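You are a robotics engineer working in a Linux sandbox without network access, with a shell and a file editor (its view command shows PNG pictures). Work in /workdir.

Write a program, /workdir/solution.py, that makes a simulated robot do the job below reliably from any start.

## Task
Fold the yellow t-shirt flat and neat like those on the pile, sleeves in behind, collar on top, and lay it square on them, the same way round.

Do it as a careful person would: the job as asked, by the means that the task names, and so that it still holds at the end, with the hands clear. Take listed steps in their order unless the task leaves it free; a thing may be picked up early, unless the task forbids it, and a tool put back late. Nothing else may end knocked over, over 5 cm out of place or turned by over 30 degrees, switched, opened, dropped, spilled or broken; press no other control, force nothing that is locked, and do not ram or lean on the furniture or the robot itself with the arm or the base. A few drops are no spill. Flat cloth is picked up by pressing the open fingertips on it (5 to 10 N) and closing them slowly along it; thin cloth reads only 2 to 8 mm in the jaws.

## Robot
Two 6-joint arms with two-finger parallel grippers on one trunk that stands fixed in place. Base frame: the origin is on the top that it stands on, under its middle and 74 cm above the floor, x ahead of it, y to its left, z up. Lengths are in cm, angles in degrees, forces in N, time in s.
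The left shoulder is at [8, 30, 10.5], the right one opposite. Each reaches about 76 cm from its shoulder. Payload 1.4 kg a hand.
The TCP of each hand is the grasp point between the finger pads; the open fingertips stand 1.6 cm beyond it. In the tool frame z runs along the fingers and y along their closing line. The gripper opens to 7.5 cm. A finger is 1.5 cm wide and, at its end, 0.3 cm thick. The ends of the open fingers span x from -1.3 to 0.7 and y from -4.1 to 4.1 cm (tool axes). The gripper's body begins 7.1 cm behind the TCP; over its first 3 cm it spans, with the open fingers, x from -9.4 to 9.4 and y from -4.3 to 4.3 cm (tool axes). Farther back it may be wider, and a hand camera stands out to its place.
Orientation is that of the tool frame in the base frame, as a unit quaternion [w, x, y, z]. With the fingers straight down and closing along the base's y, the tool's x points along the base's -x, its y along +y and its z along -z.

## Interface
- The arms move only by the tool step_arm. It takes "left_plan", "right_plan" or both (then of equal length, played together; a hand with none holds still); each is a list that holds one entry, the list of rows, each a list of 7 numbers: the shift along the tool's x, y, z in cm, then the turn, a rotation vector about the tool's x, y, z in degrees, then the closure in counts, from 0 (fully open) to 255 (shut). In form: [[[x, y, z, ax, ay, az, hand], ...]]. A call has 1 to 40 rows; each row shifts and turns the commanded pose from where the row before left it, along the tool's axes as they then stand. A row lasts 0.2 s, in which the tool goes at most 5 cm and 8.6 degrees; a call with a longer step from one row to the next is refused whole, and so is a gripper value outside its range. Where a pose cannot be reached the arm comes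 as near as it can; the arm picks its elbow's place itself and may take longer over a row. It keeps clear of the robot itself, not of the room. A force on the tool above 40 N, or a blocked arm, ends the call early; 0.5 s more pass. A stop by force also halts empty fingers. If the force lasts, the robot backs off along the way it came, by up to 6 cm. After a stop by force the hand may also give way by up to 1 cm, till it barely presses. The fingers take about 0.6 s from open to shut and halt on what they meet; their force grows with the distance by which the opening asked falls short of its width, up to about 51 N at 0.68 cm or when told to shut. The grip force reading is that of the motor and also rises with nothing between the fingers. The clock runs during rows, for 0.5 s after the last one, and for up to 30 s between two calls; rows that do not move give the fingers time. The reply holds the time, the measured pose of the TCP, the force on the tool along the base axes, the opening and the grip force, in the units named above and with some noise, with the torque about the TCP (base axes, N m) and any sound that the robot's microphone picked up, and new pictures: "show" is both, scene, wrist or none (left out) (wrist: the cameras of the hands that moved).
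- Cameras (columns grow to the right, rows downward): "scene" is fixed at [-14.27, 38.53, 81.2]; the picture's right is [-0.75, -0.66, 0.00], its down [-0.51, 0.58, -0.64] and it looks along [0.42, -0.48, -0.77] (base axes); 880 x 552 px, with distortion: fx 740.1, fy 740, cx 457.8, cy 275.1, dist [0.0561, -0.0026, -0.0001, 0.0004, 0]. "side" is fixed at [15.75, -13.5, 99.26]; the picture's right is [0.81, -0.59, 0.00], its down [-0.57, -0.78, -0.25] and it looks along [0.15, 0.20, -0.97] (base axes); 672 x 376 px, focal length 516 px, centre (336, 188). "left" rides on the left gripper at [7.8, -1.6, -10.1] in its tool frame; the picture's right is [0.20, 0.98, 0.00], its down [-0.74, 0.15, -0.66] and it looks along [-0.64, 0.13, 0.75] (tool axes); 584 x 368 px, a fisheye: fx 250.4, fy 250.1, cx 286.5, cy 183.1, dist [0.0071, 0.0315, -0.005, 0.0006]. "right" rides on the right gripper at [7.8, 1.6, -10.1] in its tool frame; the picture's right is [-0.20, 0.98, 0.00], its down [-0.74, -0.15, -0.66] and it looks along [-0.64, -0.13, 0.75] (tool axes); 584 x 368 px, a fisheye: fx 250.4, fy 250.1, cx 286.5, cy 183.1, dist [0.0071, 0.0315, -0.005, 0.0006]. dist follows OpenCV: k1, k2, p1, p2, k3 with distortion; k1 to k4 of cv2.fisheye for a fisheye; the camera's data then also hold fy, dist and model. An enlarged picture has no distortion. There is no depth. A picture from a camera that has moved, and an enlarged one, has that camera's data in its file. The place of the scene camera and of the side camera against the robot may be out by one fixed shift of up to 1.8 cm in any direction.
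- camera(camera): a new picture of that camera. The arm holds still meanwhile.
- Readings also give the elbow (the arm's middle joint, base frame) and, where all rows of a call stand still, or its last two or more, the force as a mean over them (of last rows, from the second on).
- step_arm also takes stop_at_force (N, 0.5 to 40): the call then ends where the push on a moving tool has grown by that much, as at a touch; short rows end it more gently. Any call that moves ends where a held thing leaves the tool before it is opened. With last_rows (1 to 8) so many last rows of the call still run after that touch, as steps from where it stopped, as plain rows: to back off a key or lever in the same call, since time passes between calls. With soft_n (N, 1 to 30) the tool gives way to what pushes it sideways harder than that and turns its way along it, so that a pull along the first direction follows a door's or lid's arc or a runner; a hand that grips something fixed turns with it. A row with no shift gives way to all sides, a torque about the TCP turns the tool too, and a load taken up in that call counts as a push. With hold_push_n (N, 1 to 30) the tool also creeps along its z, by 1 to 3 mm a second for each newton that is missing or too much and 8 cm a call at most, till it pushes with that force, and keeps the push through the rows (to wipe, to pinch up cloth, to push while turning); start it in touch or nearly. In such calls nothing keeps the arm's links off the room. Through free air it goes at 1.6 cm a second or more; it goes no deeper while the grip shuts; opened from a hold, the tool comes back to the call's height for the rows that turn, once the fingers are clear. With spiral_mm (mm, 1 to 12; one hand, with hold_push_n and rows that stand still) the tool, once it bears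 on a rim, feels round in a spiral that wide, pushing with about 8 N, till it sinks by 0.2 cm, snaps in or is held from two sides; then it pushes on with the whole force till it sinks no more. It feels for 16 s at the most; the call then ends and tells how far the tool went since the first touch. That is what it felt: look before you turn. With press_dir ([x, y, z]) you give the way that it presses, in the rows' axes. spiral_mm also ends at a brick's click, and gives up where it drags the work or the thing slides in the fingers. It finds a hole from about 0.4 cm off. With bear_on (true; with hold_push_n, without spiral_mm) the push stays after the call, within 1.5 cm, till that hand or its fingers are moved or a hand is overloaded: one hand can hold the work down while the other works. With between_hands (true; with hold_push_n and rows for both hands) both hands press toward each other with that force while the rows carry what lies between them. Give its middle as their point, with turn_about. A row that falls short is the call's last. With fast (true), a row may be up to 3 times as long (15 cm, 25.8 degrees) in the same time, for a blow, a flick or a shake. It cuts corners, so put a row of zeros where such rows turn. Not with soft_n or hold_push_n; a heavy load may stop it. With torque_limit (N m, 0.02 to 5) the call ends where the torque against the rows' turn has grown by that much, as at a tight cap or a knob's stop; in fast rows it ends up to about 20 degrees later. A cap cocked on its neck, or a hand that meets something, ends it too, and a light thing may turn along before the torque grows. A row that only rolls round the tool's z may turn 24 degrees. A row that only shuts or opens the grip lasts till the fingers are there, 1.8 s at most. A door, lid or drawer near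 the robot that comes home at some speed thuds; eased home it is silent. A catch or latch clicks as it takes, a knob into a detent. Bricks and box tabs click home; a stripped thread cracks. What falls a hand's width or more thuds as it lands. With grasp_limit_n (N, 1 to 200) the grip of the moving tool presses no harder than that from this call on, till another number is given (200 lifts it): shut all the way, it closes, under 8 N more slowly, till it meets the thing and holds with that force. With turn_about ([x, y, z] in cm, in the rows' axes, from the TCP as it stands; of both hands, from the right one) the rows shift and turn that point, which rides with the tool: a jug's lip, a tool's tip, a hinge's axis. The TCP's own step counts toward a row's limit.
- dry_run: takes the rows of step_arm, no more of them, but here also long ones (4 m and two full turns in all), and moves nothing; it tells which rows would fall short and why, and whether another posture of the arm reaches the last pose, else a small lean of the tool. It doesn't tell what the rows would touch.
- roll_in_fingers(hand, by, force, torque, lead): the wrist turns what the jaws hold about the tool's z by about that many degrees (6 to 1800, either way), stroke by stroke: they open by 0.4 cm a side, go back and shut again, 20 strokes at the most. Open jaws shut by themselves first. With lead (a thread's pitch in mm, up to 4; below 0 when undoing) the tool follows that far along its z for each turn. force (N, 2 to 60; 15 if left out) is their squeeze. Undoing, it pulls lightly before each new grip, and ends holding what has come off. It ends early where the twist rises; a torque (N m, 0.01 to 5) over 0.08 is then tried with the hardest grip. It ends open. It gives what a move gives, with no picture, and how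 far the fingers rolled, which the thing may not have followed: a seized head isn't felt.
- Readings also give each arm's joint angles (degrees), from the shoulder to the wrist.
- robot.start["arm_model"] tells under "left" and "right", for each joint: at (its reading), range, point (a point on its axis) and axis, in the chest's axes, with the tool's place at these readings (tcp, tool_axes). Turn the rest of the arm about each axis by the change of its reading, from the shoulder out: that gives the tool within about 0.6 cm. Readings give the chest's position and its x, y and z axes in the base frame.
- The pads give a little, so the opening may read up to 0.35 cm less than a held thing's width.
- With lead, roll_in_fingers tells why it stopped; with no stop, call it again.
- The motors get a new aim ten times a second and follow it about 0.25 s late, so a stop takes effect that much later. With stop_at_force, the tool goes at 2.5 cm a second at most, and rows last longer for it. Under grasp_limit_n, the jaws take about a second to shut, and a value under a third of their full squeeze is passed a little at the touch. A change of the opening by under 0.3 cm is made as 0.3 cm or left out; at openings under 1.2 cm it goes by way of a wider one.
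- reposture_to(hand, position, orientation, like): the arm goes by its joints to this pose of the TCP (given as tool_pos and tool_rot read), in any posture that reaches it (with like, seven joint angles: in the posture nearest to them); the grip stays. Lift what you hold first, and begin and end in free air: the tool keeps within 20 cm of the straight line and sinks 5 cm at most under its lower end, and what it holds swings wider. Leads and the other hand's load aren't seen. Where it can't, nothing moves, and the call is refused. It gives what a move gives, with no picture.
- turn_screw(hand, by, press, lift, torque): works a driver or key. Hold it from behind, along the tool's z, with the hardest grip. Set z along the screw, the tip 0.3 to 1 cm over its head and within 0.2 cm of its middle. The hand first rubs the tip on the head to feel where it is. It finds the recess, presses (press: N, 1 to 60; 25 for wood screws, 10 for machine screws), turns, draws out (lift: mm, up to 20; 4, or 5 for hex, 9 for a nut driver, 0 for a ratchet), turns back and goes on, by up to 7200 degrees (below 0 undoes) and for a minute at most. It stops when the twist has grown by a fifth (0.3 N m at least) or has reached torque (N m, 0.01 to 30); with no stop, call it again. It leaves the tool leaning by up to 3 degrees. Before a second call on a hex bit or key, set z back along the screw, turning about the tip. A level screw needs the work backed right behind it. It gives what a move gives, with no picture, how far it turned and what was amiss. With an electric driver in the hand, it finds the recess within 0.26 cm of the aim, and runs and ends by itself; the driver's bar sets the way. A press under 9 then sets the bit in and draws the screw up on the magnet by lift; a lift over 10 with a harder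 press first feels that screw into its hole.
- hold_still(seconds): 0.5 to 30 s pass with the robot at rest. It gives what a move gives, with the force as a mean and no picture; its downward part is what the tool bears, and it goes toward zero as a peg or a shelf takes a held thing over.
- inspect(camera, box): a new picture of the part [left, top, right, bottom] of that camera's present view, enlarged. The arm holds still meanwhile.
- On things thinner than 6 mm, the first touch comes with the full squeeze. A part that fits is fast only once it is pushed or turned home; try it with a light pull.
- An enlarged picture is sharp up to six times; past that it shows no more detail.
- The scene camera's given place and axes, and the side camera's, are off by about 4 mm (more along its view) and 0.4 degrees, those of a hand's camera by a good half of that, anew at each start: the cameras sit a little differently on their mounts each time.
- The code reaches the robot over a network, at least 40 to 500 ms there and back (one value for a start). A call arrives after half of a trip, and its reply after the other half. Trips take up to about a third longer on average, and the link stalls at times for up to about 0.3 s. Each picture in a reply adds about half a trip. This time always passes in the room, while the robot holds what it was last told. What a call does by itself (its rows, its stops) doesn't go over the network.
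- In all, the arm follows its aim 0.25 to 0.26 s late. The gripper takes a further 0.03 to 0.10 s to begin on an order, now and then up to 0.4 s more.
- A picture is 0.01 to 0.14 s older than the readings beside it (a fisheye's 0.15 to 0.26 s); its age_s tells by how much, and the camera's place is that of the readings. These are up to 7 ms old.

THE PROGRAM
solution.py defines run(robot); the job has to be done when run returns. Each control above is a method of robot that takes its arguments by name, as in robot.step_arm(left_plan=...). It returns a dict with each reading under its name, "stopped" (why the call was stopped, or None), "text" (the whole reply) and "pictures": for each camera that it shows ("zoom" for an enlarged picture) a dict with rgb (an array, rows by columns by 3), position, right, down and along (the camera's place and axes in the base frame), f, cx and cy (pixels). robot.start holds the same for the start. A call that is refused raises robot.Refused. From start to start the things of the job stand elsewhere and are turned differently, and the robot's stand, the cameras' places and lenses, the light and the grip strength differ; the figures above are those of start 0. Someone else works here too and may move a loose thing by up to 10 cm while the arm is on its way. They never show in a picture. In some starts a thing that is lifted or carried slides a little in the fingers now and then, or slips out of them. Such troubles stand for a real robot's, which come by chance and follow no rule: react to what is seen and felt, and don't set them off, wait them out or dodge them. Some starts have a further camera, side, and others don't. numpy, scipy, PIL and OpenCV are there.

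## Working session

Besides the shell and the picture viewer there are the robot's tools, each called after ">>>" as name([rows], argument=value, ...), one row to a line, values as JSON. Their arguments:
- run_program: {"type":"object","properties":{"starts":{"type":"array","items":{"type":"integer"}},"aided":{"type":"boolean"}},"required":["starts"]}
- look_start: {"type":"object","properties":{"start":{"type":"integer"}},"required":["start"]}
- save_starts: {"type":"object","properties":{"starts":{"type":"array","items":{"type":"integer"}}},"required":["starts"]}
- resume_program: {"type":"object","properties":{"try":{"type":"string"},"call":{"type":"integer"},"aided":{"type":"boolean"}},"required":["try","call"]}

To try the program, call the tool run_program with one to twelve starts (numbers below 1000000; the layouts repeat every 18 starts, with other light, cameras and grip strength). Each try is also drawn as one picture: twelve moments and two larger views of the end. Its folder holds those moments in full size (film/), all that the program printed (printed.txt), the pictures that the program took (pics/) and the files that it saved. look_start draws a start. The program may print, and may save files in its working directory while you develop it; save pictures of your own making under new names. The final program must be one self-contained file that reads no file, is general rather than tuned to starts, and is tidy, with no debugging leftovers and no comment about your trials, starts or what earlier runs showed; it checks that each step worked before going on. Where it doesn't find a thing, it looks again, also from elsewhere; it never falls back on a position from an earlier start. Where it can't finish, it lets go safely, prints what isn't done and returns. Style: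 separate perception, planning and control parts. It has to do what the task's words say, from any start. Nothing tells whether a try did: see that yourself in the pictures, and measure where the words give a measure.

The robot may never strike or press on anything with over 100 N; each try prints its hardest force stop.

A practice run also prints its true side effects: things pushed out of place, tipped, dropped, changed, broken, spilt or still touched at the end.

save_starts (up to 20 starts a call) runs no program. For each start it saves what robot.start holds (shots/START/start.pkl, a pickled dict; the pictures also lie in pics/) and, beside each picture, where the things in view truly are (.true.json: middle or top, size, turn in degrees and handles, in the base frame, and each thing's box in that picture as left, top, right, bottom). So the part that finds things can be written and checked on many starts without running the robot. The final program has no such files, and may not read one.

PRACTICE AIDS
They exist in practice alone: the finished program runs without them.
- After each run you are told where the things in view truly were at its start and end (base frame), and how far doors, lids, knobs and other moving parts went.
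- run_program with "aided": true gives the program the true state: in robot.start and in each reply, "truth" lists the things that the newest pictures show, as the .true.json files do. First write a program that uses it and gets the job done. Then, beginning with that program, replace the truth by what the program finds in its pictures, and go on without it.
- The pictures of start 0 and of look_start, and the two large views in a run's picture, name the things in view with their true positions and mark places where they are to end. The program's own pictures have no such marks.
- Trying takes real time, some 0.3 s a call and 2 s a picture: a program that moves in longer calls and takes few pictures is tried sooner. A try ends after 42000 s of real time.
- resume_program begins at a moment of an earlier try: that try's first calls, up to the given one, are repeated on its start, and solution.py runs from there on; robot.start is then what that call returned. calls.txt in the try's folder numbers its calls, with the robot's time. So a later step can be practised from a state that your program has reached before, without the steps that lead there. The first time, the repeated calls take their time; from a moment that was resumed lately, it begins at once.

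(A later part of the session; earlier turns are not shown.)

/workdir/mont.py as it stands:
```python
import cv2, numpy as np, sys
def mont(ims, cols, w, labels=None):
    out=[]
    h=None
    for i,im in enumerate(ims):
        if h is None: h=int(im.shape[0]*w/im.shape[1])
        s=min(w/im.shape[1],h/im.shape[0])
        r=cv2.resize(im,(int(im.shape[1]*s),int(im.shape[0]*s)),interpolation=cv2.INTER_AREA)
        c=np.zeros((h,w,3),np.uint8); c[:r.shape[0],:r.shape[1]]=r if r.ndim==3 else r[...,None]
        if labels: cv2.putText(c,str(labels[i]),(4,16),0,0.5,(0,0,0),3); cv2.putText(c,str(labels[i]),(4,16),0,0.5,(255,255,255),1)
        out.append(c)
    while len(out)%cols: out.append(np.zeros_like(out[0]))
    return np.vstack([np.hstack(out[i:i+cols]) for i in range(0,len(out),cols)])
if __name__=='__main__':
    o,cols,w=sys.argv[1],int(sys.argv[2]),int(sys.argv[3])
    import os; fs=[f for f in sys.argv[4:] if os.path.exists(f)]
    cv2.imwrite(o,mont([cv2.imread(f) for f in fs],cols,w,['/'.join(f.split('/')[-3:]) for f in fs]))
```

```bash
cd /workdir && sed -n 291,590p src/d_control.py; cat src/dev.py; cat build.py
```

```text
        self.arms.move(Leg({hand: outside.raised(up)}, 4), Leg({hand: inside.raised(up)}, 6), Leg({hand: inside.raised(up)}),
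                       Leg({hand: shut}, seconds=0.8), Leg({hand: shut}))
        self._check_grip([hand])
        peek(self, hand, "shut")  # dev
        legs = [Leg({hand: aim}, 11, 0.6 if aim.gap else 0.2) for aim in turnover.arc(packet, trim)[1]]
        self.arms.move(*legs[:4])
        self._check_grip([hand])
        peek(self, hand, "stands")  # dev
        self.arms.move(*legs[4:-3]); peek(self, hand, "down"); legs = legs[-7:]  # dev
        self.arms.move(*legs[4:])
        self.released = []

    def put_down(self):
        """After a mishap: lays whatever hangs in the hands in the middle of the table, and clears them."""
        released = self.released
        for _ in range(3):
            try:
                held = [hand for hand in HANDS if self.arms.holds(hand) and self.arms.tip(hand)[2] > 7]
                idle = [hand for hand in HANDS if hand not in held]
                if idle:
                    self._let_go(idle)
                    self.released = released
                if held:
                    centre = self.postures.site.centre
                    aims = {hand: Aim(at_height(centre + [-2, SIDE[hand] * 14], 4.0), SIDE[hand] * -20.0) for hand in held}
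                    high = {hand: aim.to(at_height(aim.pos, max(self.arms.tip(hand)[2], 25.0))) for hand, aim in aims.items()}
                    self.arms.move(*self.postures.route(self.arms.aim, high), Leg(aims, 30))
                    self._let_go(held)
                return
            except Interrupted:
                continue


class Job:
    """The steps of the job. Each looks first, acts only if the shirt lies as it should, and returns the next step."""

    MOST_STEPS = 70

    def __init__(self, robot):
        self.arms = Arms(robot)
        self.eyes = Eyes(robot, self.arms)
        self.edges = find_table(self.eyes.plan(0.0))
        self.postures = Postures(self.arms.chains, Site(self.edges))
        self.moves = Moves(self.arms, self.eyes, self.postures)
        self.rng = np.random.default_rng(0)
        self.pile = self.lookout = self.correction = self.direction = self.packet = self.turnover = None
        self.trim = np.zeros(2)
        self.steps_left, self.repeats, self.misses, self.stalls, self.restarts = self.MOST_STEPS, 0, 0, 0, 0

    def work(self):
        step = self.survey
        step = first_step(self) or step  # dev
        while step:
            if self.steps_left == 0:
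                raise Unfinished("the shirt did not come to lie neatly on the pile")
            self.steps_left -= 1
            log("STEP", step.__name__, self.arms.reading["time"]); check_cap(self, step)  # dev
            try:
                following, self.misses = step(), 0
            except Interrupted:
                log("TROUBLE", sys.exc_info()[1])  # dev
                self.moves.put_down()
                following, self.misses = step, self.misses + 1
            step, self.repeats = following, self.repeats + 1 if following == step else 0

    def _note_pile(self, frame):
        self.pile = Slab(frame.origin, frame.angle)
        self.postures.site = Site(self.edges, self.pile)

    def _sight_pile(self, guess):
        """Looks for the pile with the hands' cameras, first at a rough placing of it, till one has it in full view."""
        sweep = [Frame(self.arms.chains[hand].foot + 17 * heading(SIDE[hand] * bearing), SIDE[hand] * bearing)
                 for bearing in (55, 15, 100, -30) for hand in HANDS]
        tries = 0
        while guess or sweep:
            guess = guess or sweep.pop(0)
            self.lookout = self.postures.lookout(self.eyes.on_hands, Slab(guess.origin, guess.angle))
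            view = self.moves.look_from(self.lookout)
            plan = PlanView([view], [], PILE_RIM_HEIGHT)
            found = find_pile(plan)
            if found: keep_pile(plan, found)  # dev
            if found and found.fit.mean() > 0.4 and on_grid(plan.seen, found.place(FOLDED.points)).mean() > 0.95 - 0.1 * tries:
                return view, found
            guess, tries = (found, tries + 1) if tries < 3 else (None, 0)
        raise Unfinished("the pile was not found")

    def _locate_pile(self, guess):
        """Notes where the pile lies for the fingers, and how the view of it from the lookout has to be corrected."""
        view, found = self._sight_pile(guess)
        self._note_pile(found)
        for _ in range(2):
            guess = self.pile
            plan = PlanView([self.moves.look_from(self.postures.close_look(guess, PILE_RIM_HEIGHT))], [], PILE_RIM_HEIGHT)
            self._note_pile(relocate(guess, pile_outline(plan)) or guess)
            keep_pile(plan, self.pile)  # dev
            if length(self.pile.middle() - guess.middle()) < 2:
                break
        self.correction = camera_error(view, self.pile)
        log("NOTE correction", self.correction)  # dev
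        self.moves.rest()

    def _find_shirt(self, z):
        """The shirt's outline. Where the fixed cameras show too little of it, the hands' cameras look too."""
        site, plan = self.postures.site, self.eyes.plan(z)
        outline = find_shirt(plan, site.table)
        places = [self.pile.middle(), site.centre, site.centre + [-5, 35], site.centre - [5, 35]]
        while places and (outline is None or outline.sure.mean() < 0.6):
            if outline:
                places.sort(key=lambda place: length(outline.rim[~outline.sure] - place).mean())
            plan.add(self.moves.look_from(self.postures.lookout(self.eyes.on_hands, self.pile.moved(places.pop(0), 90.0))), [])
            self.moves.rest()
            outline = find_shirt(plan, site.table)
        if outline is None or outline.sure.sum() < 20:
            raise Unfinished("the yellow shirt was not found on the table")
        self.plan = plan  # dev
        return outline

    def _sight_packet(self, guess):
        """The packet, located in the same way as the pile, if it lies near this guess; else None."""
        for _ in range(2):
            plan = PlanView([self.moves.look_from(self.postures.close_look(guess, PACKET_RIM_HEIGHT))], [], PACKET_RIM_HEIGHT)
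            found = relocate(guess, find_shirt(plan, guess.outside(GRID) < 10))
            keep(plan, find_shirt(plan, guess.outside(GRID) < 10), slab=found, text="close", also=guess, box=around(np.clip(guess.middle(), (-1, -66), (46, 66)))); local_truth()  # dev
            if found is None or length(found.middle() - guess.middle()) < 3:
                break
            guess = found
        return found

    def _passes(self, flaw):
        """Whether to go on with work of this flaw. The demand eases with each new beginning, and ends when no other is possible."""
        log("NOTE flaw", round(float(flaw), 2))  # dev
        return flaw <= (1 + 0.15 * self.restarts if self.steps_left > 14 else 3)

    def _begin_anew(self):
        self.restarts, self.moves.released = self.restarts + 1, []
        self.moves.rest()
        return self.open_up

    def _shove(self, stages, staying=None):
        """Slides the shirt on the table by the hands' aims before and after, if there are any. Tells whether that was done."""
        if not stages or self.repeats > 5:
            return False
        self.moves.shove(*({hand: self.postures.pressing(hand, aim) for hand, aim in aims.items()} for aims in stages))
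        self.direction += np.mean([end.yaw - stages[0][hand].yaw for hand, end in stages[1].items()])
        if staying not in stages[0]:
            self.moves.rest(list(stages[0]))
        return True

    def survey(self):
        """Finds the table's edges and the pile."""
        self.moves.rest()
        self.edges = find_table(self.eyes.plan(0.0))
        self._locate_pile(find_pile(self.eyes.plan(PILE_RIM_HEIGHT))
                          or find_pile(PlanView([self.eyes.view(hand) for hand in HANDS], [], PILE_RIM_HEIGHT)))
        log("site", self.postures.site.front, self.postures.site.lane, self.pile)  # dev
        return self.open_up

    def open_up(self):
        """One move toward a shirt that lies open. The last one lays it face down, with its near side folded onto its back."""
        outline = self._find_shirt(0.4)
        site, match = self.postures.site, recognise(outline)
        note = f" {match and round(match.score)} A{area_of(outline.mask):.0f} P{area_of(outline.printed):.0f} t{self.arms.reading['time']:.0f}"  # dev
        line = open_fold_line(outline, match, site) if match and self.misses < 3 else None
        aims = line is not None and self.postures.share(line_grasps(line))
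        if aims:
            keep(self.plan, outline, match, line_grasps(line), "fold" + note)  # dev
            across = (aims["left"].pos - aims["right"].pos)[:2]
            flap_ahead = (line[0] - match.place(OPEN.middle)) @ turned(across, -90) > 0
            self.moves.spread(aims, np.clip(site.front - 32.5, 12.0, 15.5), taut=True)
            self.direction, self.stalls = 90.0 * np.sign(across @ heading(match.angle)), 0
            return self.fold_far_side if flap_ahead and print_area(outline, match) > 2.5 else self.open_up
        depth, choices = min(3.0 + self.misses, 5.0), []
        self.stalls = self.stalls + 1 if match and self.stalls < 6 else 0
        if self.stalls:
            choices = (shoulder_grasps if self.stalls in (4, 6) else side_grasps)(outline, match, site, depth)
        tag = "corner" if not choices else "shoulder" if self.stalls in (4, 6) else "side"  # dev
        choices += corner_grasps(outline, site, self.moves.released, depth, self.rng)
        possible = list(itertools.islice(filter(None, map(self.postures.share, choices)), max(self.misses, 1)))
        aims = possible[-1] if possible else plan_fetch(self.postures, outline, self.pile)
        if not aims:
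            raise Unfinished("the yellow shirt lies out of reach")
        keep(self.plan, outline, match, [Grasp(a.pos[:2], a.yaw + 90, a.gap) for a in aims.values()], tag + note)  # dev
        (self.moves.spread if len(aims) == 2 else self.moves.drag_out)(aims)
        return self.open_up

    def fold_far_side(self):
        """Folds the far side and sleeve onto the shirt's back, which leaves a strip."""
        outline = self._find_shirt(0.4)
        match = recognise(outline)
        keep(self.plan, outline, match, text="first")  # dev
        if not match or abs(wrapped(match.angle - self.direction)) > 30 or print_area(outline, match) > 2.5:
            return self.open_up
        if not self._passes(near_side_flaw(outline, match)):
            return self.open_up
        goal = place_for_side_flip(match, self.postures.site)
        log("NOTE tip", match.place(np.array(SLEEVE_TIP) * [1, far_side(match)]), match.angle, goal)  # dev
        if goal:
            return self.fold_far_side if self._shove(plan_slide(self.postures, match, goal, 6.0)) else self.open_up
        flip = self.misses < 3 and self._passes(far_side_flaw(match)) and plan_side_flip(self.postures, outline, match)
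        if not flip:
            return self.open_up
        self.moves.flip(flip, outline, match)
        return self.fold_hem

    def fold_hem(self):
        """Folds the strip's hem onto its shoulders, which leaves a packet."""
        outline = self._find_shirt(1.0)
        strip = fit_slab(outline, self.direction)
        keep(self.plan, outline, slab=strip, text="strip")  # dev
        if self.misses > 3 or not self._passes(strip.flaw(SHIRT_LENGTH)):
            return self._begin_anew()
        flip = plan_hem_flip(self.postures, outline, strip)
        if flip:
            self.moves.flip(flip, outline, strip)
            return self.check_packet
        goal = place_for_hem_flip(self.postures, outline, strip)
        return self.fold_hem if self._shove(goal and plan_slide(self.postures, strip, goal, 4.0)) else self._begin_anew()

    def check_packet(self):
        """Checks the packet's shape, and looks at the pile again, since it may have been moved."""
        self.moves.rest()
        outline = self._find_shirt(PACKET_RIM_HEIGHT)
        self.packet = fit_slab(outline, self.direction)
        keep(self.plan, outline, slab=self.packet, text="packet")  # dev
        if self.pile.outside(self.packet.middle()) < 0:
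            return self.square_up
        if not self._passes(self.packet.flaw(PACKET_LENGTH)) or print_area(outline, self.packet) > 20:
            return self._begin_anew()
        self._locate_pile(self.pile)
        self.turnover = plan_turnover(self.postures, self.pile)
        if self.turnover is None:
            raise Unfinished("the shirt is folded, but there is no room beside the pile to turn it onto it")
        log("NOTE turnover", (self.turnover.roll, self.turnover.slant, self.turnover.skew, self.turnover.offset))  # dev
        return self.carry

    def carry(self):
        """Slides the packet beside the pile, turns it face up and lays it on the pile."""
        packet = self.packet if self.repeats == 0 else self.misses < 3 and self._sight_packet(self.packet)
        if not packet:
            return self.check_packet
        berth, self.packet, self.direction = self.turnover.berth(packet), packet, packet.angle
        log("NOTE berth", berth.local(packet.middle()) - [packet.length / 2, 0], wrapped(packet.angle - berth.angle))  # dev
        if self.repeats and berth.distance(packet) < 1.4 + 0.3 * self.repeats:
            self.moves.turn_over(self.turnover, packet, self.trim)
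            return self.square_up
        self.packet = next_berth(self.postures.site, packet, berth)
        return self.carry if self._shove(plan_shove(self.postures, packet, self.packet), self.turnover.hand) else self._begin_anew()

    def square_up(self):
        """Slides the shirt square on the pile, or takes it off again if it is not neat. Returns None when the job is done."""
        view = self.moves.look_from(self.lookout).corrected(self.correction)
        plan = PlanView([view], [], PILE_HEIGHT + PACKET_RIM_HEIGHT)
        outline = find_shirt(plan, self.pile.outside(GRID) < 16, folded=True)
        if outline is None:
            self.moves.rest()
            return self._begin_anew()
        self._note_pile(moved_pile(PlanView([view], [], PILE_RIM_HEIGHT), self.pile) or self.pile)
        laid = fit_slab(outline, self.pile.angle)
        keep_laid(plan, outline, laid, self.pile)  # dev
        flaw = 0.7 * laid.flaw(FOLDED_LENGTH) if print_area(outline, laid) > 8 else np.inf
        askew = self.pile.distance(laid)
        return None  # dev
        if askew > 1.0 + 0.1 * self.repeats and self.repeats < 6 and flaw < 2:
            goal = laid.moved(self.pile.middle(), self.pile.angle)
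            shove = plan_shove(self.postures, outline, laid, goal, PILE_HEIGHT + 0.5 - 0.15 * self.repeats)
            if shove:
                self.moves.shove(*shove)
                return self.square_up
        if askew < 2.2 and flaw <= 1.2:
            return None
        aims = self.steps_left > 14 and plan_fetch(self.postures, outline, self.pile)
        if not aims:
            raise Unfinished("the shirt lies on the pile, but not neatly")
        check_cap(self, self.open_up, 0)  # dev
        self.moves.drag_out(aims)
        self.restarts += 1
        return self.open_up


def run(robot):
    cv2.setNumThreads(1)
    log_truth(robot.start)  # dev
    job = Job(robot)
    try:
        job.work()
    except Unfinished as reason:
        print(f"Not done: {reason}.")
        job.moves.put_down()
    try:
        job.moves.rest(place=(30.0, 22.0, 28.0))
    except Interrupted as trouble:
        print(f"Not done: the hands are not clear of the work ({trouble}).")

import time, os, sys
_log = None
def log(*a):
    global _log
    _log = _log or open("log.txt", "w")
    np.set_printoptions(precision=1, suppress=True, linewidth=200)
    print(*a, file=_log, flush=True)
TRUTH = {}
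PILE = {}
CAP, REDO = 260, False
_p = [0]
def log_picture(camera, reply):
    _p[0] += 1
    log(f"      picture {_p[0]} {camera} t={reply.get('time')}")
def true_pile():
    a = PILE["yaw"] - 90
    return Slab(np.array(PILE["centre"][:2]) - FOLDED_LENGTH / 2 * heading(a), a)
def around(p, r=18):
    c = np.rint(p); return (c[0] - r, c[0] + r, c[1] - r, c[1] + r)
def keep_pile(plan, m):
    text = f"pile {m.score:.0f} {m.fit.mean():.2f}" if hasattr(m, "fit") else "pile"
    if PILE: t = true_pile(); text += f" {t.local(m.place(FOLDED.middle)) - FOLDED.middle} {wrapped(m.angle - t.angle):.1f}"
    keep(plan, None, m if hasattr(m, "fit") else None, also=None if hasattr(m, "fit") else m, text=text, box=around(np.clip(m.place(FOLDED.middle), (-1, -66), (46, 66))))
def keep_laid(plan, outline, slab, ref):
    keep(plan, outline, slab=slab, text=f"laid {ref.local(slab.middle()) - [ref.length / 2, 0]} {wrapped(slab.angle - ref.angle):.0f} P{print_area(outline, slab):.0f}", box=around(ref.middle(), 20), k=4, also=ref)
    local_truth()
def check_cap(job, step, cap=None):
    if step == job.open_up and job.arms.reading["time"] > (CAP if cap is None or REDO else cap): raise Unfinished("cap")
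def local_truth():
    if PILE:
        t = true_pile(); log("   ON PILE", t.local(np.array(TRUTH["own_corners"] + [TRUTH["neck"]])).round(1).tolist(), {k: v for k, v in TRUTH.items() if k not in ("name", "own_corners", "neck", "box")})
def log_truth(r):
    for t in r.get("truth", []):
        if "teal" in t["name"] and (t["centre"], t["yaw"]) != (PILE.get("centre"), PILE.get("yaw")):
            PILE.update(t); log("      truth pile", t["centre"], t["yaw"])
    t = [t for t in r.get("truth", []) if t["name"].startswith("yellow")]
    if t and t[0].get("own_corners") != TRUTH.get("own_corners"):
        TRUTH.update(t[0])
        log("      truth", t[0].get("own_corners"), "neck", t[0].get("neck"), "open", t[0].get("lies_open"), "top", t[0].get("top_z"))
def sketch(plan, outline=None, match=None, grasps=(), text="", box=(2, 54, -36, 36), k=2, truth=None, slab=None, also=None):
    i0, i1 = [int((v - GRID_ORIGIN[0]) / CELL) for v in box[:2]]; j0, j1 = [int((v - GRID_ORIGIN[1]) / CELL) for v in box[2:]]
    im = cv2.resize(plan.rgb[i0:i1 + 1, j0:j1 + 1][::-1, ::-1, ::-1].copy(), None, fx=k, fy=k, interpolation=cv2.INTER_CUBIC)
    px = lambda p: (int(round((box[3] - p[1]) / CELL * k + k / 2)), int(round((box[1] - p[0]) / CELL * k + k / 2)))
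    if outline is not None:
        for p, s in zip(outline.rim[::2], outline.sure[::2]): cv2.circle(im, px(p), 0, (255, 255, 255) if s else (0, 0, 255), -1)
    if match is not None:
        for p, f in zip(match.place((OPEN if len(match.fit) == len(OPEN.points) else FOLDED).points), match.fit): cv2.circle(im, px(p), 2 if f > .5 else 1, (0, 255, 0) if f > .5 else (255, 0, 255), -1)
    if slab is not None:
        cv2.polylines(im, [np.array([px(p) for p in slab.place(np.array([[0, -.5], [1, -.5], [1, .5], [0, .5]]) * [slab.length, slab.width])])], True, (255, 0, 255), 1)
        text += f" {slab.length:.1f}x{slab.width:.1f} tp{slab.taper:.1f} sk{slab.skew:.1f} ov{slab.overhang:.1f} f{slab.fill:.2f} c{slab.collar:.1f}"
        log("   slab", slab.origin, round(float(slab.angle), 1), text)
    if also is not None:
        cv2.polylines(im, [np.array([px(p) for p in also.place(np.array([[0, -.5], [1, -.5], [1, .5], [0, .5]]) * [also.length, also.width])])], True, (0, 255, 0), 1)
    for g in grasps:
        d = heading(g.closing) * g.gap / 2
        cv2.line(im, px(g.point - d), px(g.point + d), (0, 0, 255), 2)
    truth = truth or TRUTH
    if truth.get("own_corners"):
        for n, p in zip("hhssn", truth["own_corners"] + [truth["neck"]]): cv2.putText(im, n, (px(p)[0] - 4, px(p)[1] + 4), 0, .5, (0, 0, 0), 1)
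    cv2.putText(im, text, (4, im.shape[0] - 8), 0, .55, (0, 0, 0), 3); cv2.putText(im, text, (4, im.shape[0] - 8), 0, .55, (255, 255, 255), 1)
    return im
_n = [0]
def keep(plan, outline=None, match=None, grasps=(), text="", **k):
    _n[0] += 1
    cv2.imwrite(f"s{_n[0]:02d}.jpg", sketch(plan, outline, match, grasps, text, **k))
    np.savez_compressed(f"s{_n[0]:02d}.npz", rgb=plan.rgb, seen=plan.seen, truth=np.array(TRUTH["own_corners"] + [TRUTH["neck"]] if TRUTH.get("own_corners") else []))
    log(f"== s{_n[0]:02d}", text, [(g.point, round(float(g.closing)), g.gap) for g in grasps])
def first_step(job): return None
def start_number():
    try: return int(os.getcwd().split("start")[-1].split("_")[0])
    except ValueError: return 0
_s = [0]
def peek(moves, hand, tag):
    im = moves.eyes.view(hand).rgb[..., ::-1].copy(); cv2.putText(im, tag, (6, 360), 0, .7, (0, 0, 255), 2)
    _s[0] += 1; cv2.imwrite(f"h{_s[0]:02d}.jpg", im); log("== h", _s[0], tag, "tip", moves.arms.tip(hand), moves.arms.width(hand))
import glob,sys
src=''.join(open(f).read()+'\n' for f in sorted(glob.glob('/workdir/src/[a-d]_*.py')))
if 'final' in sys.argv:
    src=''.join(l for l in src.splitlines(True) if not l.rstrip().endswith('# dev')).rstrip()+'\n'
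else:
    src+=open('/workdir/src/dev.py').read()
    for a in sys.argv[1:]: src+=open(a).read()
open('/workdir/solution.py','w').write(src)
```

```bash
cd /workdir && cp -r src tmp/src_ctx10 && ls runs/039_start55 runs/039_start55/film && cat show.sh && cat ed.py && cat devlib.py && cat tmp/t3.py && cat turn.py && tail -20 runs/039_start55/log.txt
```

```text
runs/039_start55:
calls.txt
film
film.png
h01.jpg
h02.jpg
h03.jpg
h04.jpg
log.txt
pics
printed.txt
s01.jpg
s01.npz
s02.jpg
s02.npz
s03.jpg
s03.npz
s04.jpg
s04.npz
s05.jpg
s05.npz
s06.jpg
s06.npz
s07.jpg
s07.npz
s08.jpg
s08.npz
s09.jpg
s09.npz
s10.jpg
s10.npz
s11.jpg
s11.npz
s12.jpg
s12.npz
s13.jpg
s13.npz
s14.jpg
s14.npz
s15.jpg
s15.npz
s16.jpg
s16.npz
s17.jpg
s17.npz
s18.jpg
s18.npz
s19.jpg
s19.npz
s20.jpg
s20.npz
s21.jpg
s21.npz
solution.py

runs/039_start55/film:
00_0s.png
01_10s.png
02_24s.png
03_40s.png
04_65s.png
05_93s.png
06_114s.png
07_134s.png
08_151s.png
09_175s.png
10_199s.png
11_237s.png
d=$(ls -d runs/$1_*); grep -vE "picture|aim" $d/log.txt | awk '/truth \[/{l=$0;next} /^t=/{next} {if(l)print l; l=""; print}' | cut -c1-200; python mont.py tmp/a.jpg 3 640 $d/h*.jpg $d/s0[2-9].jpg
def ed(f,*pairs):
    f='/workdir/src/'+{'a':'a_model.py','b':'b_percept.py','c':'c_plan.py','d':'d_control.py'}.get(f,f); s=open(f).read()
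    for a,b in zip(pairs[::2],pairs[1::2]):
        assert s.count(a)==1,(s.count(a),a); s=s.replace(a,b)
    open(f,'w').write(s)
def cut(f,a,b,new):
    f='/workdir/src/'+{'a':'a_model.py','b':'b_percept.py','c':'c_plan.py','d':'d_control.py'}.get(f,f); s=open(f).read(); i=s.index(a); j=s.index(b,i) if b else len(s); open(f,'w').write(s[:i]+new+s[j:])
import json,cv2,pickle,glob,sys,os,time,numpy as np
for _f in sorted(glob.glob('/workdir/src/[a-d]_*.py')): exec(compile(open(_f).read(),_f,'exec'))
if os.path.exists('/workdir/src/dev.py'): exec(open('/workdir/src/dev.py').read())
from mont import mont
np.set_printoptions(precision=1,suppress=True,linewidth=200)
def load(f):
    j=json.load(open(f[:-4]+'.json')); j['rgb']=cv2.imread(f)[...,::-1].copy(); return j
def shot(s): return pickle.load(open(f'/workdir/shots/{s}/start.pkl','rb'))
def truth(i):
    T=[json.load(open(f)) for f in glob.glob(f'/workdir/shots/{i}/pics/*.true.json')]
    return [t for j in T for t in (j if isinstance(j,list) else j.get('things',j))]
def layout(i):
    st=shot(i); t=[t for t in truth(i) if 'teal' in t['name']][0]
    a=t['yaw']-90; pile=Slab(np.array(t['centre'][:2])-FOLDED_LENGTH/2*heading(a),a)
    ch={h:Chain(h,st['arm_model'][h],np.array(st['chest position'])) for h in HANDS}
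    f=f'/workdir/tmp/edges{i}.json'
    if not os.path.exists(f):
        class R: start=st
        arms=Arms(R); json.dump([float(v) for v in find_table(PlanView([View(st["pictures"][n],sh) for n,sh in Eyes(R,arms).shifts.items()],arms.balls(),0.0))],open(f,'w'))
    site=Site(json.load(open(f)),pile)
    return pile,site,Postures(ch,site)
exec(open('devlib.py').read())
for i in range(18):
    pile,site,P=layout(i); t0=time.time(); T=plan_turnover(P,pile)
    if not T: print(i,None); continue
    b=T.berth(pile); c,aims=T.arc(b); d=heading(pile.angle+90)
    print(i,T.roll,T.slant,T.skew,T.offset,round(T.cost(pile)),[int(np.array(a.lean)@d) for a in aims],[int(v) for v in orient(P.chains[T.hand],np.array([a.vector() for a in aims]))[1]],[int(a.yaw) for a in T.scoop(b)[:1]+aims[1::4]],round(time.time()-t0,1))
"""turn.py RUNDIR...: hand and shirt in the true pile frame during the turnover"""
exec(open('/workdir/devlib.py').read())
import re
for d in sys.argv[1:]:
    on=False; print('--',d); t=None
    for l in open(d+'/log.txt'):
        m=re.search(r'truth pile (\[.*?\]) (\S+)',l)
        if m:
            PILE.update(centre=eval(m[1]),yaw=float(m[2]))
            if on: print('      pile moved',t.local(true_pile().origin),true_pile().angle-t.angle)
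        m=re.search(r'truth (\[\[.*\]\]) neck (\[.*?\]) open \S+ top (\S+)',l)
        if m: last=np.array(eval(m[1])+[eval(m[2])]),m[3]
        if 'NOTE turnover' in l or 'NOTE z0' in l or re.match('== s.. pile \[',l) or ('laid' in l and 'slab' in l): print(l.strip())
        if 'NOTE packet' in l: on=True; m=True; t=true_pile()
        if l.startswith('STEP') and 'square' not in l: on=False
        if on and m: print('      cloth',t.local(last[0]).round(1).tolist(),last[1])
        m=re.search(r'(left|right) aim \[(.*?)\] err \[(.*?)\] w (\S+) F (.*)',l)
        if on and m:
            a=np.array(m[2].split(),float); p=a[:3]+np.array(m[3].split(),float); print('   tip',t.local(p),p[2].round(1),'err',m[3],'w',m[4],m[5])
t=228.3 rows 11 sim 3.3 real 101 
    left aim [ 29.1  42.4   5.8  26.7  43.7 -47.2   0. ] err [-0.1 -0.3 -0.2] w 0.74 F [0.4, -3.7, 0.7]
      truth pile [29.0, 38.4, 3.1] 97.0
      truth [[23.0, 31.0, 4.3], [22.3, 42.0, 5.3], [30.3, 33.7, 5.3], [27.8, 39.5, 5.2]] neck [20.7, 35.9, 4.3] open 0.27 top 10.5
      picture 46 left t=None
== h 4 down tip [29.  42.1  5.6] 0.74
t=231.3 rows 10 sim 3.0 real 62 
    left aim [ 22.6  50.4  13.   15.9  34.1 -17.4   3. ] err [ 0.2 -0.6 -0. ] w 2.99 F [-0.8, -0.9, -1.1]
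      truth pile [29.0, 38.5, 3.1] 97.0
      truth [[23.0, 31.0, 4.3], [22.3, 42.3, 5.1], [30.3, 33.7, 5.3], [27.8, 39.5, 5.3]] neck [20.7, 35.9, 4.3] open 0.29 top 8.5
STEP square_up 231.3
t=233.7 rows 8 sim 2.4 real 2 
    left aim [ 37.7  47.7  26.  124.   30.    0.    0. ] err [ 0.2 -0.  -0.2] w 0.0 F [-0.5, -0.6, -1.7]
      picture 47 left t=None
   slab [19.  37.5] 363.9 laid [1.2 0.2] -5 P34 22.5x21.0 tp-1.7 sk0.4 ov0.6 f0.90 c-1.8
== s21 laid [1.2 0.2] -5 P34 []
   ON PILE [[4.6, -6.7], [5.3, 4.6], [12.2, -4.9], [10.4, 1.1], [2.9, -1.6]] {'centre': [32.1, 37.2, 5.2], 'corners': [[22.4, 46.7, 5.5], [22.8, 26.6, 4.8], [41.8, 28.4, 3.3], [40.8, 46.8, 5.6]], 'top_z': 8.5, 'lies_open': 0.29}
t=236.7 rows 8 sim 3.0 real 2 
    left aim [ 30.   22.   28.  -10.    0.    0.    4.5] err [ 0.5 -0.3  0.4] w 4.54 F [1.4, -0.2, 2.1]
    right aim [ 30.  -22.   28.   10.    0.    0.    4.5] err [ 0.3  0.1 -0.1] w 4.46 F [-1.2, 0.9, -0.9]
```

View /workdir/runs/039_start55/film.png

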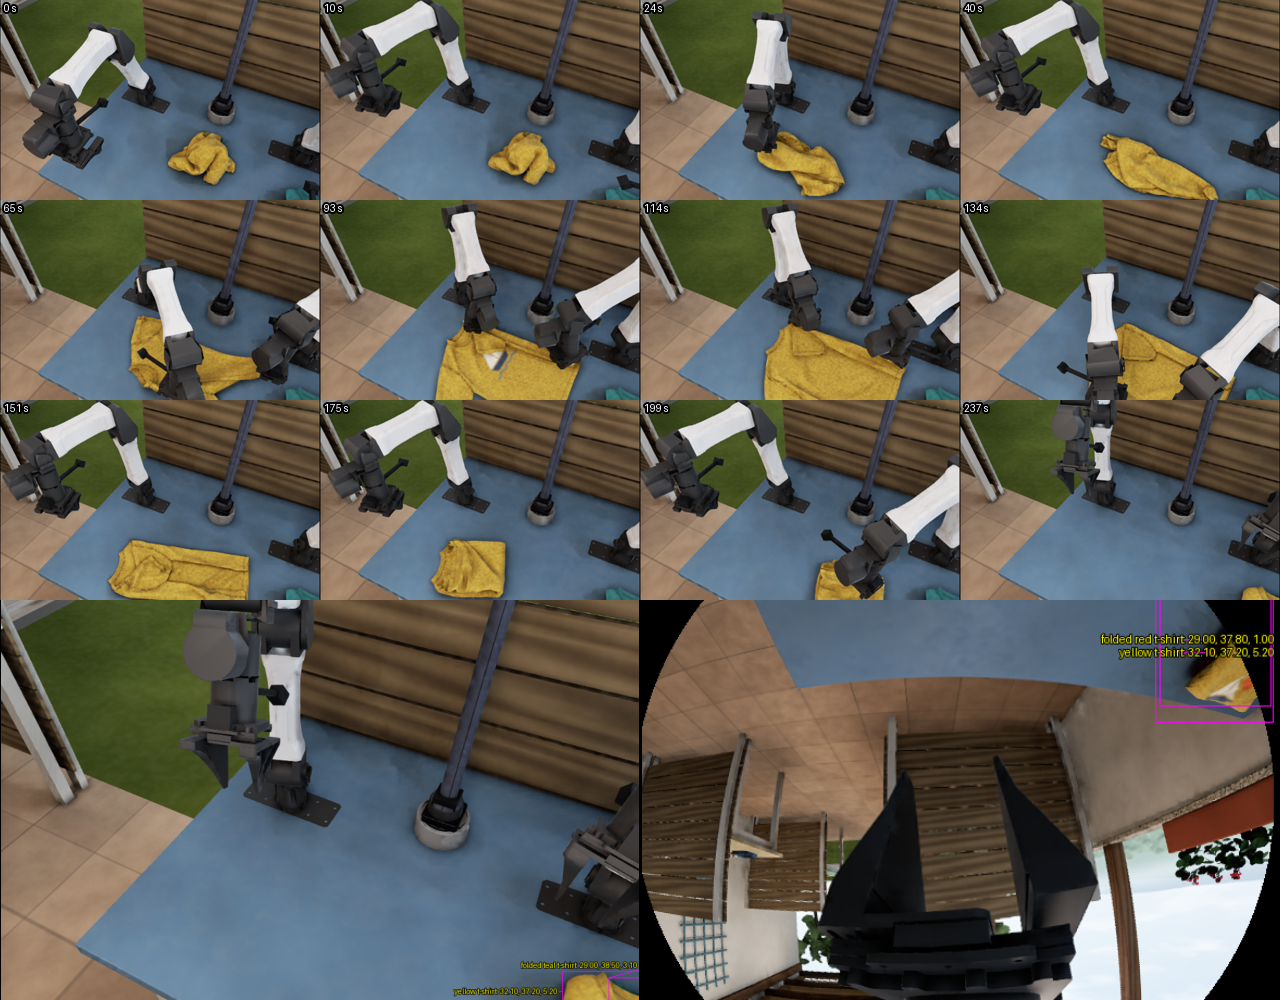

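```bash
cd /workdir && python turn.py runs/039_start61 runs/039_start55 | cut -c1-170; python mont.py tmp/a.jpg 4 480 runs/039_start61/h0[1-4].jpg runs/039_start55/h0[1-4].jpg
```

```text
-- runs/039_start61
== s02 pile [-0.4  1.2] 4.0 []
== s16 pile [-0.4  1.3] 4.1 []
NOTE turnover (1, 45, -10, np.float64(16.5))
      cloth [[20.3, -13.4], [20.7, -23.8], [26.1, -14.7], [27.7, -22.5], [18.6, -16.6]] 3.9
   tip [ 31.6 -27.8] 4.2 err -0.  -0.   0.1 w 7.5 [-2.5, 3.2, 0.0]
   tip [ 31.5 -27.7] 3.7 err -0.1  0.1  0.2 w 7.5 [-1.9, 2.7, -0.3]
   tip [ 31.6 -27.9] 2.9 err -0.  -0.1 -0.  w 7.5 [-1.7, 1.4, 0.2]
   tip [ 31.6 -27.9] 2.8 err  0.  -0.1  0.5 w 7.48 [-1.6, 0.9, 2.9]
   tip [ 31.7 -27.8] 2.7 err  0.1 -0.1  1.  w 7.48 [-0.9, -0.7, 6.7]
   tip [ 31.7 -28. ] 2.7 err  0.  -0.2  1.6 w 7.47 [-0.2, -2.7, 9.1]
NOTE z0 0.2134666716551064
   tip [ 29.4 -21.3] 2.1 err 0.1 0.3 0.1 w 0.76 [-0.6, 2.9, -0.3]
      cloth [[20.2, -12.7], [21.4, -22.8], [26.1, -13.4], [27.9, -20.2], [18.7, -16.1]] 5.9
      cloth [[20.2, -12.7], [21.4, -22.8], [26.1, -13.4], [27.9, -20.3], [18.7, -16.1]] 5.9
   tip [ 8.9 -7.6] 10.3 err  0.6  0.1 -0.  w 0.73 [0.5, -0.4, 0.2]
      cloth [[13.5, -12.4], [3.6, -11.6], [12.9, -11.2], [7.2, -7.9], [13.9, -15.0]] 15.1
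      cloth [[13.5, -12.4], [3.5, -11.4], [12.9, -11.1], [7.2, -7.7], [13.9, -15.0]] 15.1
   tip [10.3  4.8] 6.1 err -0.4 -0.6  0.3 w 0.73 [-0.8, -4.0, 0.3]
      cloth [[8.0, -8.2], [2.8, 2.7], [10.5, -3.6], [8.8, 4.2], [6.1, -7.8]] 10.5
   tip [11.4 14.3] 12.9 err -0.1 -0.2 -0.1 w 2.98 [1.7, 3.1, 2.1]
      cloth [[7.9, -8.3], [2.8, 3.7], [10.5, -3.7], [9.0, 4.1], [5.5, -7.1]] 9.0
   tip [23.8  4.3] 28.8 err -0.3 -0.2  0.2 w 0.0 [1.4, 0.4, 3.0]
slab [ 5.2 51.4] 359.3 laid [ 1.3 -0.1] 20 P30 20.3x20.6 tp-4.0 sk-1.4 ov1.3 f0.89 c2.2
   tip [ 38.1 -18.8] 28.0 err 0.2 0.2 0.  w 4.46 [-1.4, 1.1, -2.8]
   tip [ 56.6 -59.4] 27.3 err -0.2 -0.4 -0.7 w 4.49 [-0.8, -0.6, -2.0]
-- runs/039_start55
== s02 pile [-0.2  0.8] 1.9 []
== s18 pile [-0.1  0.8] 2.1 []
NOTE turnover (1, 40, 30, np.float64(0.0))
      cloth [[3.6, -16.3], [3.9, -27.0], [11.2, -17.8], [9.2, -24.4], [1.4, -21.4]] 4.3
   tip [  8.1 -30.3] 4.5 err 0.1 0.1 0.7 w 7.49 [-0.9, 2.3, -0.5]
   tip [  8.1 -30.4] 3.7 err 0.1 0.  0.5 w 7.49 [-1.9, 4.0, 0.0]
   tip [  8.  -30.3] 3.3 err 0.  0.1 0.7 w 7.49 [-2.7, 4.3, 0.1]
   tip [  8.  -30.3] 3.3 err 0.  0.1 1.3 w 7.49 [-0.8, 3.5, 2.9]
   tip [  8.1 -30.4] 3.3 err  0.1 -0.   1.9 w 7.47 [-1.4, 3.1, 5.2]
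NOTE z0 1.0854902793929513
   tip [ 13.2 -23.7] 2.5 err -0.1  0.6  0.5 w 0.77 [-1.5, 3.5, 0.7]
      cloth [[4.6, -15.0], [6.1, -24.1], [12.3, -15.8], [10.8, -22.6], [3.0, -20.3]] 6.0
      cloth [[4.6, -15.0], [6.1, -24.1], [12.2, -15.8], [10.8, -22.6], [3.0, -20.3]] 6.0
   tip [ 12.6 -11.3] 10.2 err -0.   0.8 -0.1 w 0.75 [1.8, -1.0, 0.9]
      cloth [[4.4, -13.8], [5.7, -12.1], [12.3, -14.1], [10.4, -12.4], [2.9, -13.3]] 15.0
      cloth [[4.4, -13.8], [5.7, -12.4], [12.3, -14.2], [10.5, -12.7], [2.8, -13.6]] 15.0
   tip [11.8  5. ] 5.6 err -0.1 -0.3 -0.2 w 0.74 [0.4, -3.7, 0.7]
      pile moved [-0.1  1.3] 0.0
      cloth [[4.5, -5.3], [5.1, 5.7], [12.0, -3.5], [10.3, 2.6], [2.8, -0.1]] 10.5
   tip [ 6.5 13.4] 13.0 err  0.2 -0.6 -0.  w 2.99 [-0.8, -0.9, -1.1]
      pile moved [-0.1  1.4] 0.0
      cloth [[4.5, -5.3], [5.1, 6.0], [12.0, -3.5], [10.3, 2.6], [2.8, -0.1]] 8.5
   tip [21.3  9.5] 25.8 err  0.2 -0.  -0.2 w 0.0 [-0.5, -0.6, -1.7]
slab [19.  37.5] 363.9 laid [1.2 0.2] -5 P34 22.5x21.0 tp-1.7 sk0.4 ov0.6 f0.90 c-1.8
   tip [ 10.8 -15.4] 28.4 err  0.5 -0.3  0.4 w 4.54 [1.4, -0.2, 2.1]
   tip [  5.3 -58.7] 27.9 err  0.3  0.1 -0.1 w 4.46 [-1.2, 0.9, -0.9]/workdir/turn.py:13: SyntaxWarning: invalid escape sequence '\['
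  if 'NOTE turnover' in l or 'NOTE z0' in l or re.match('== s.. pile \[',l) or ('laid' in l and 'slab' in l): print(l.strip())
```

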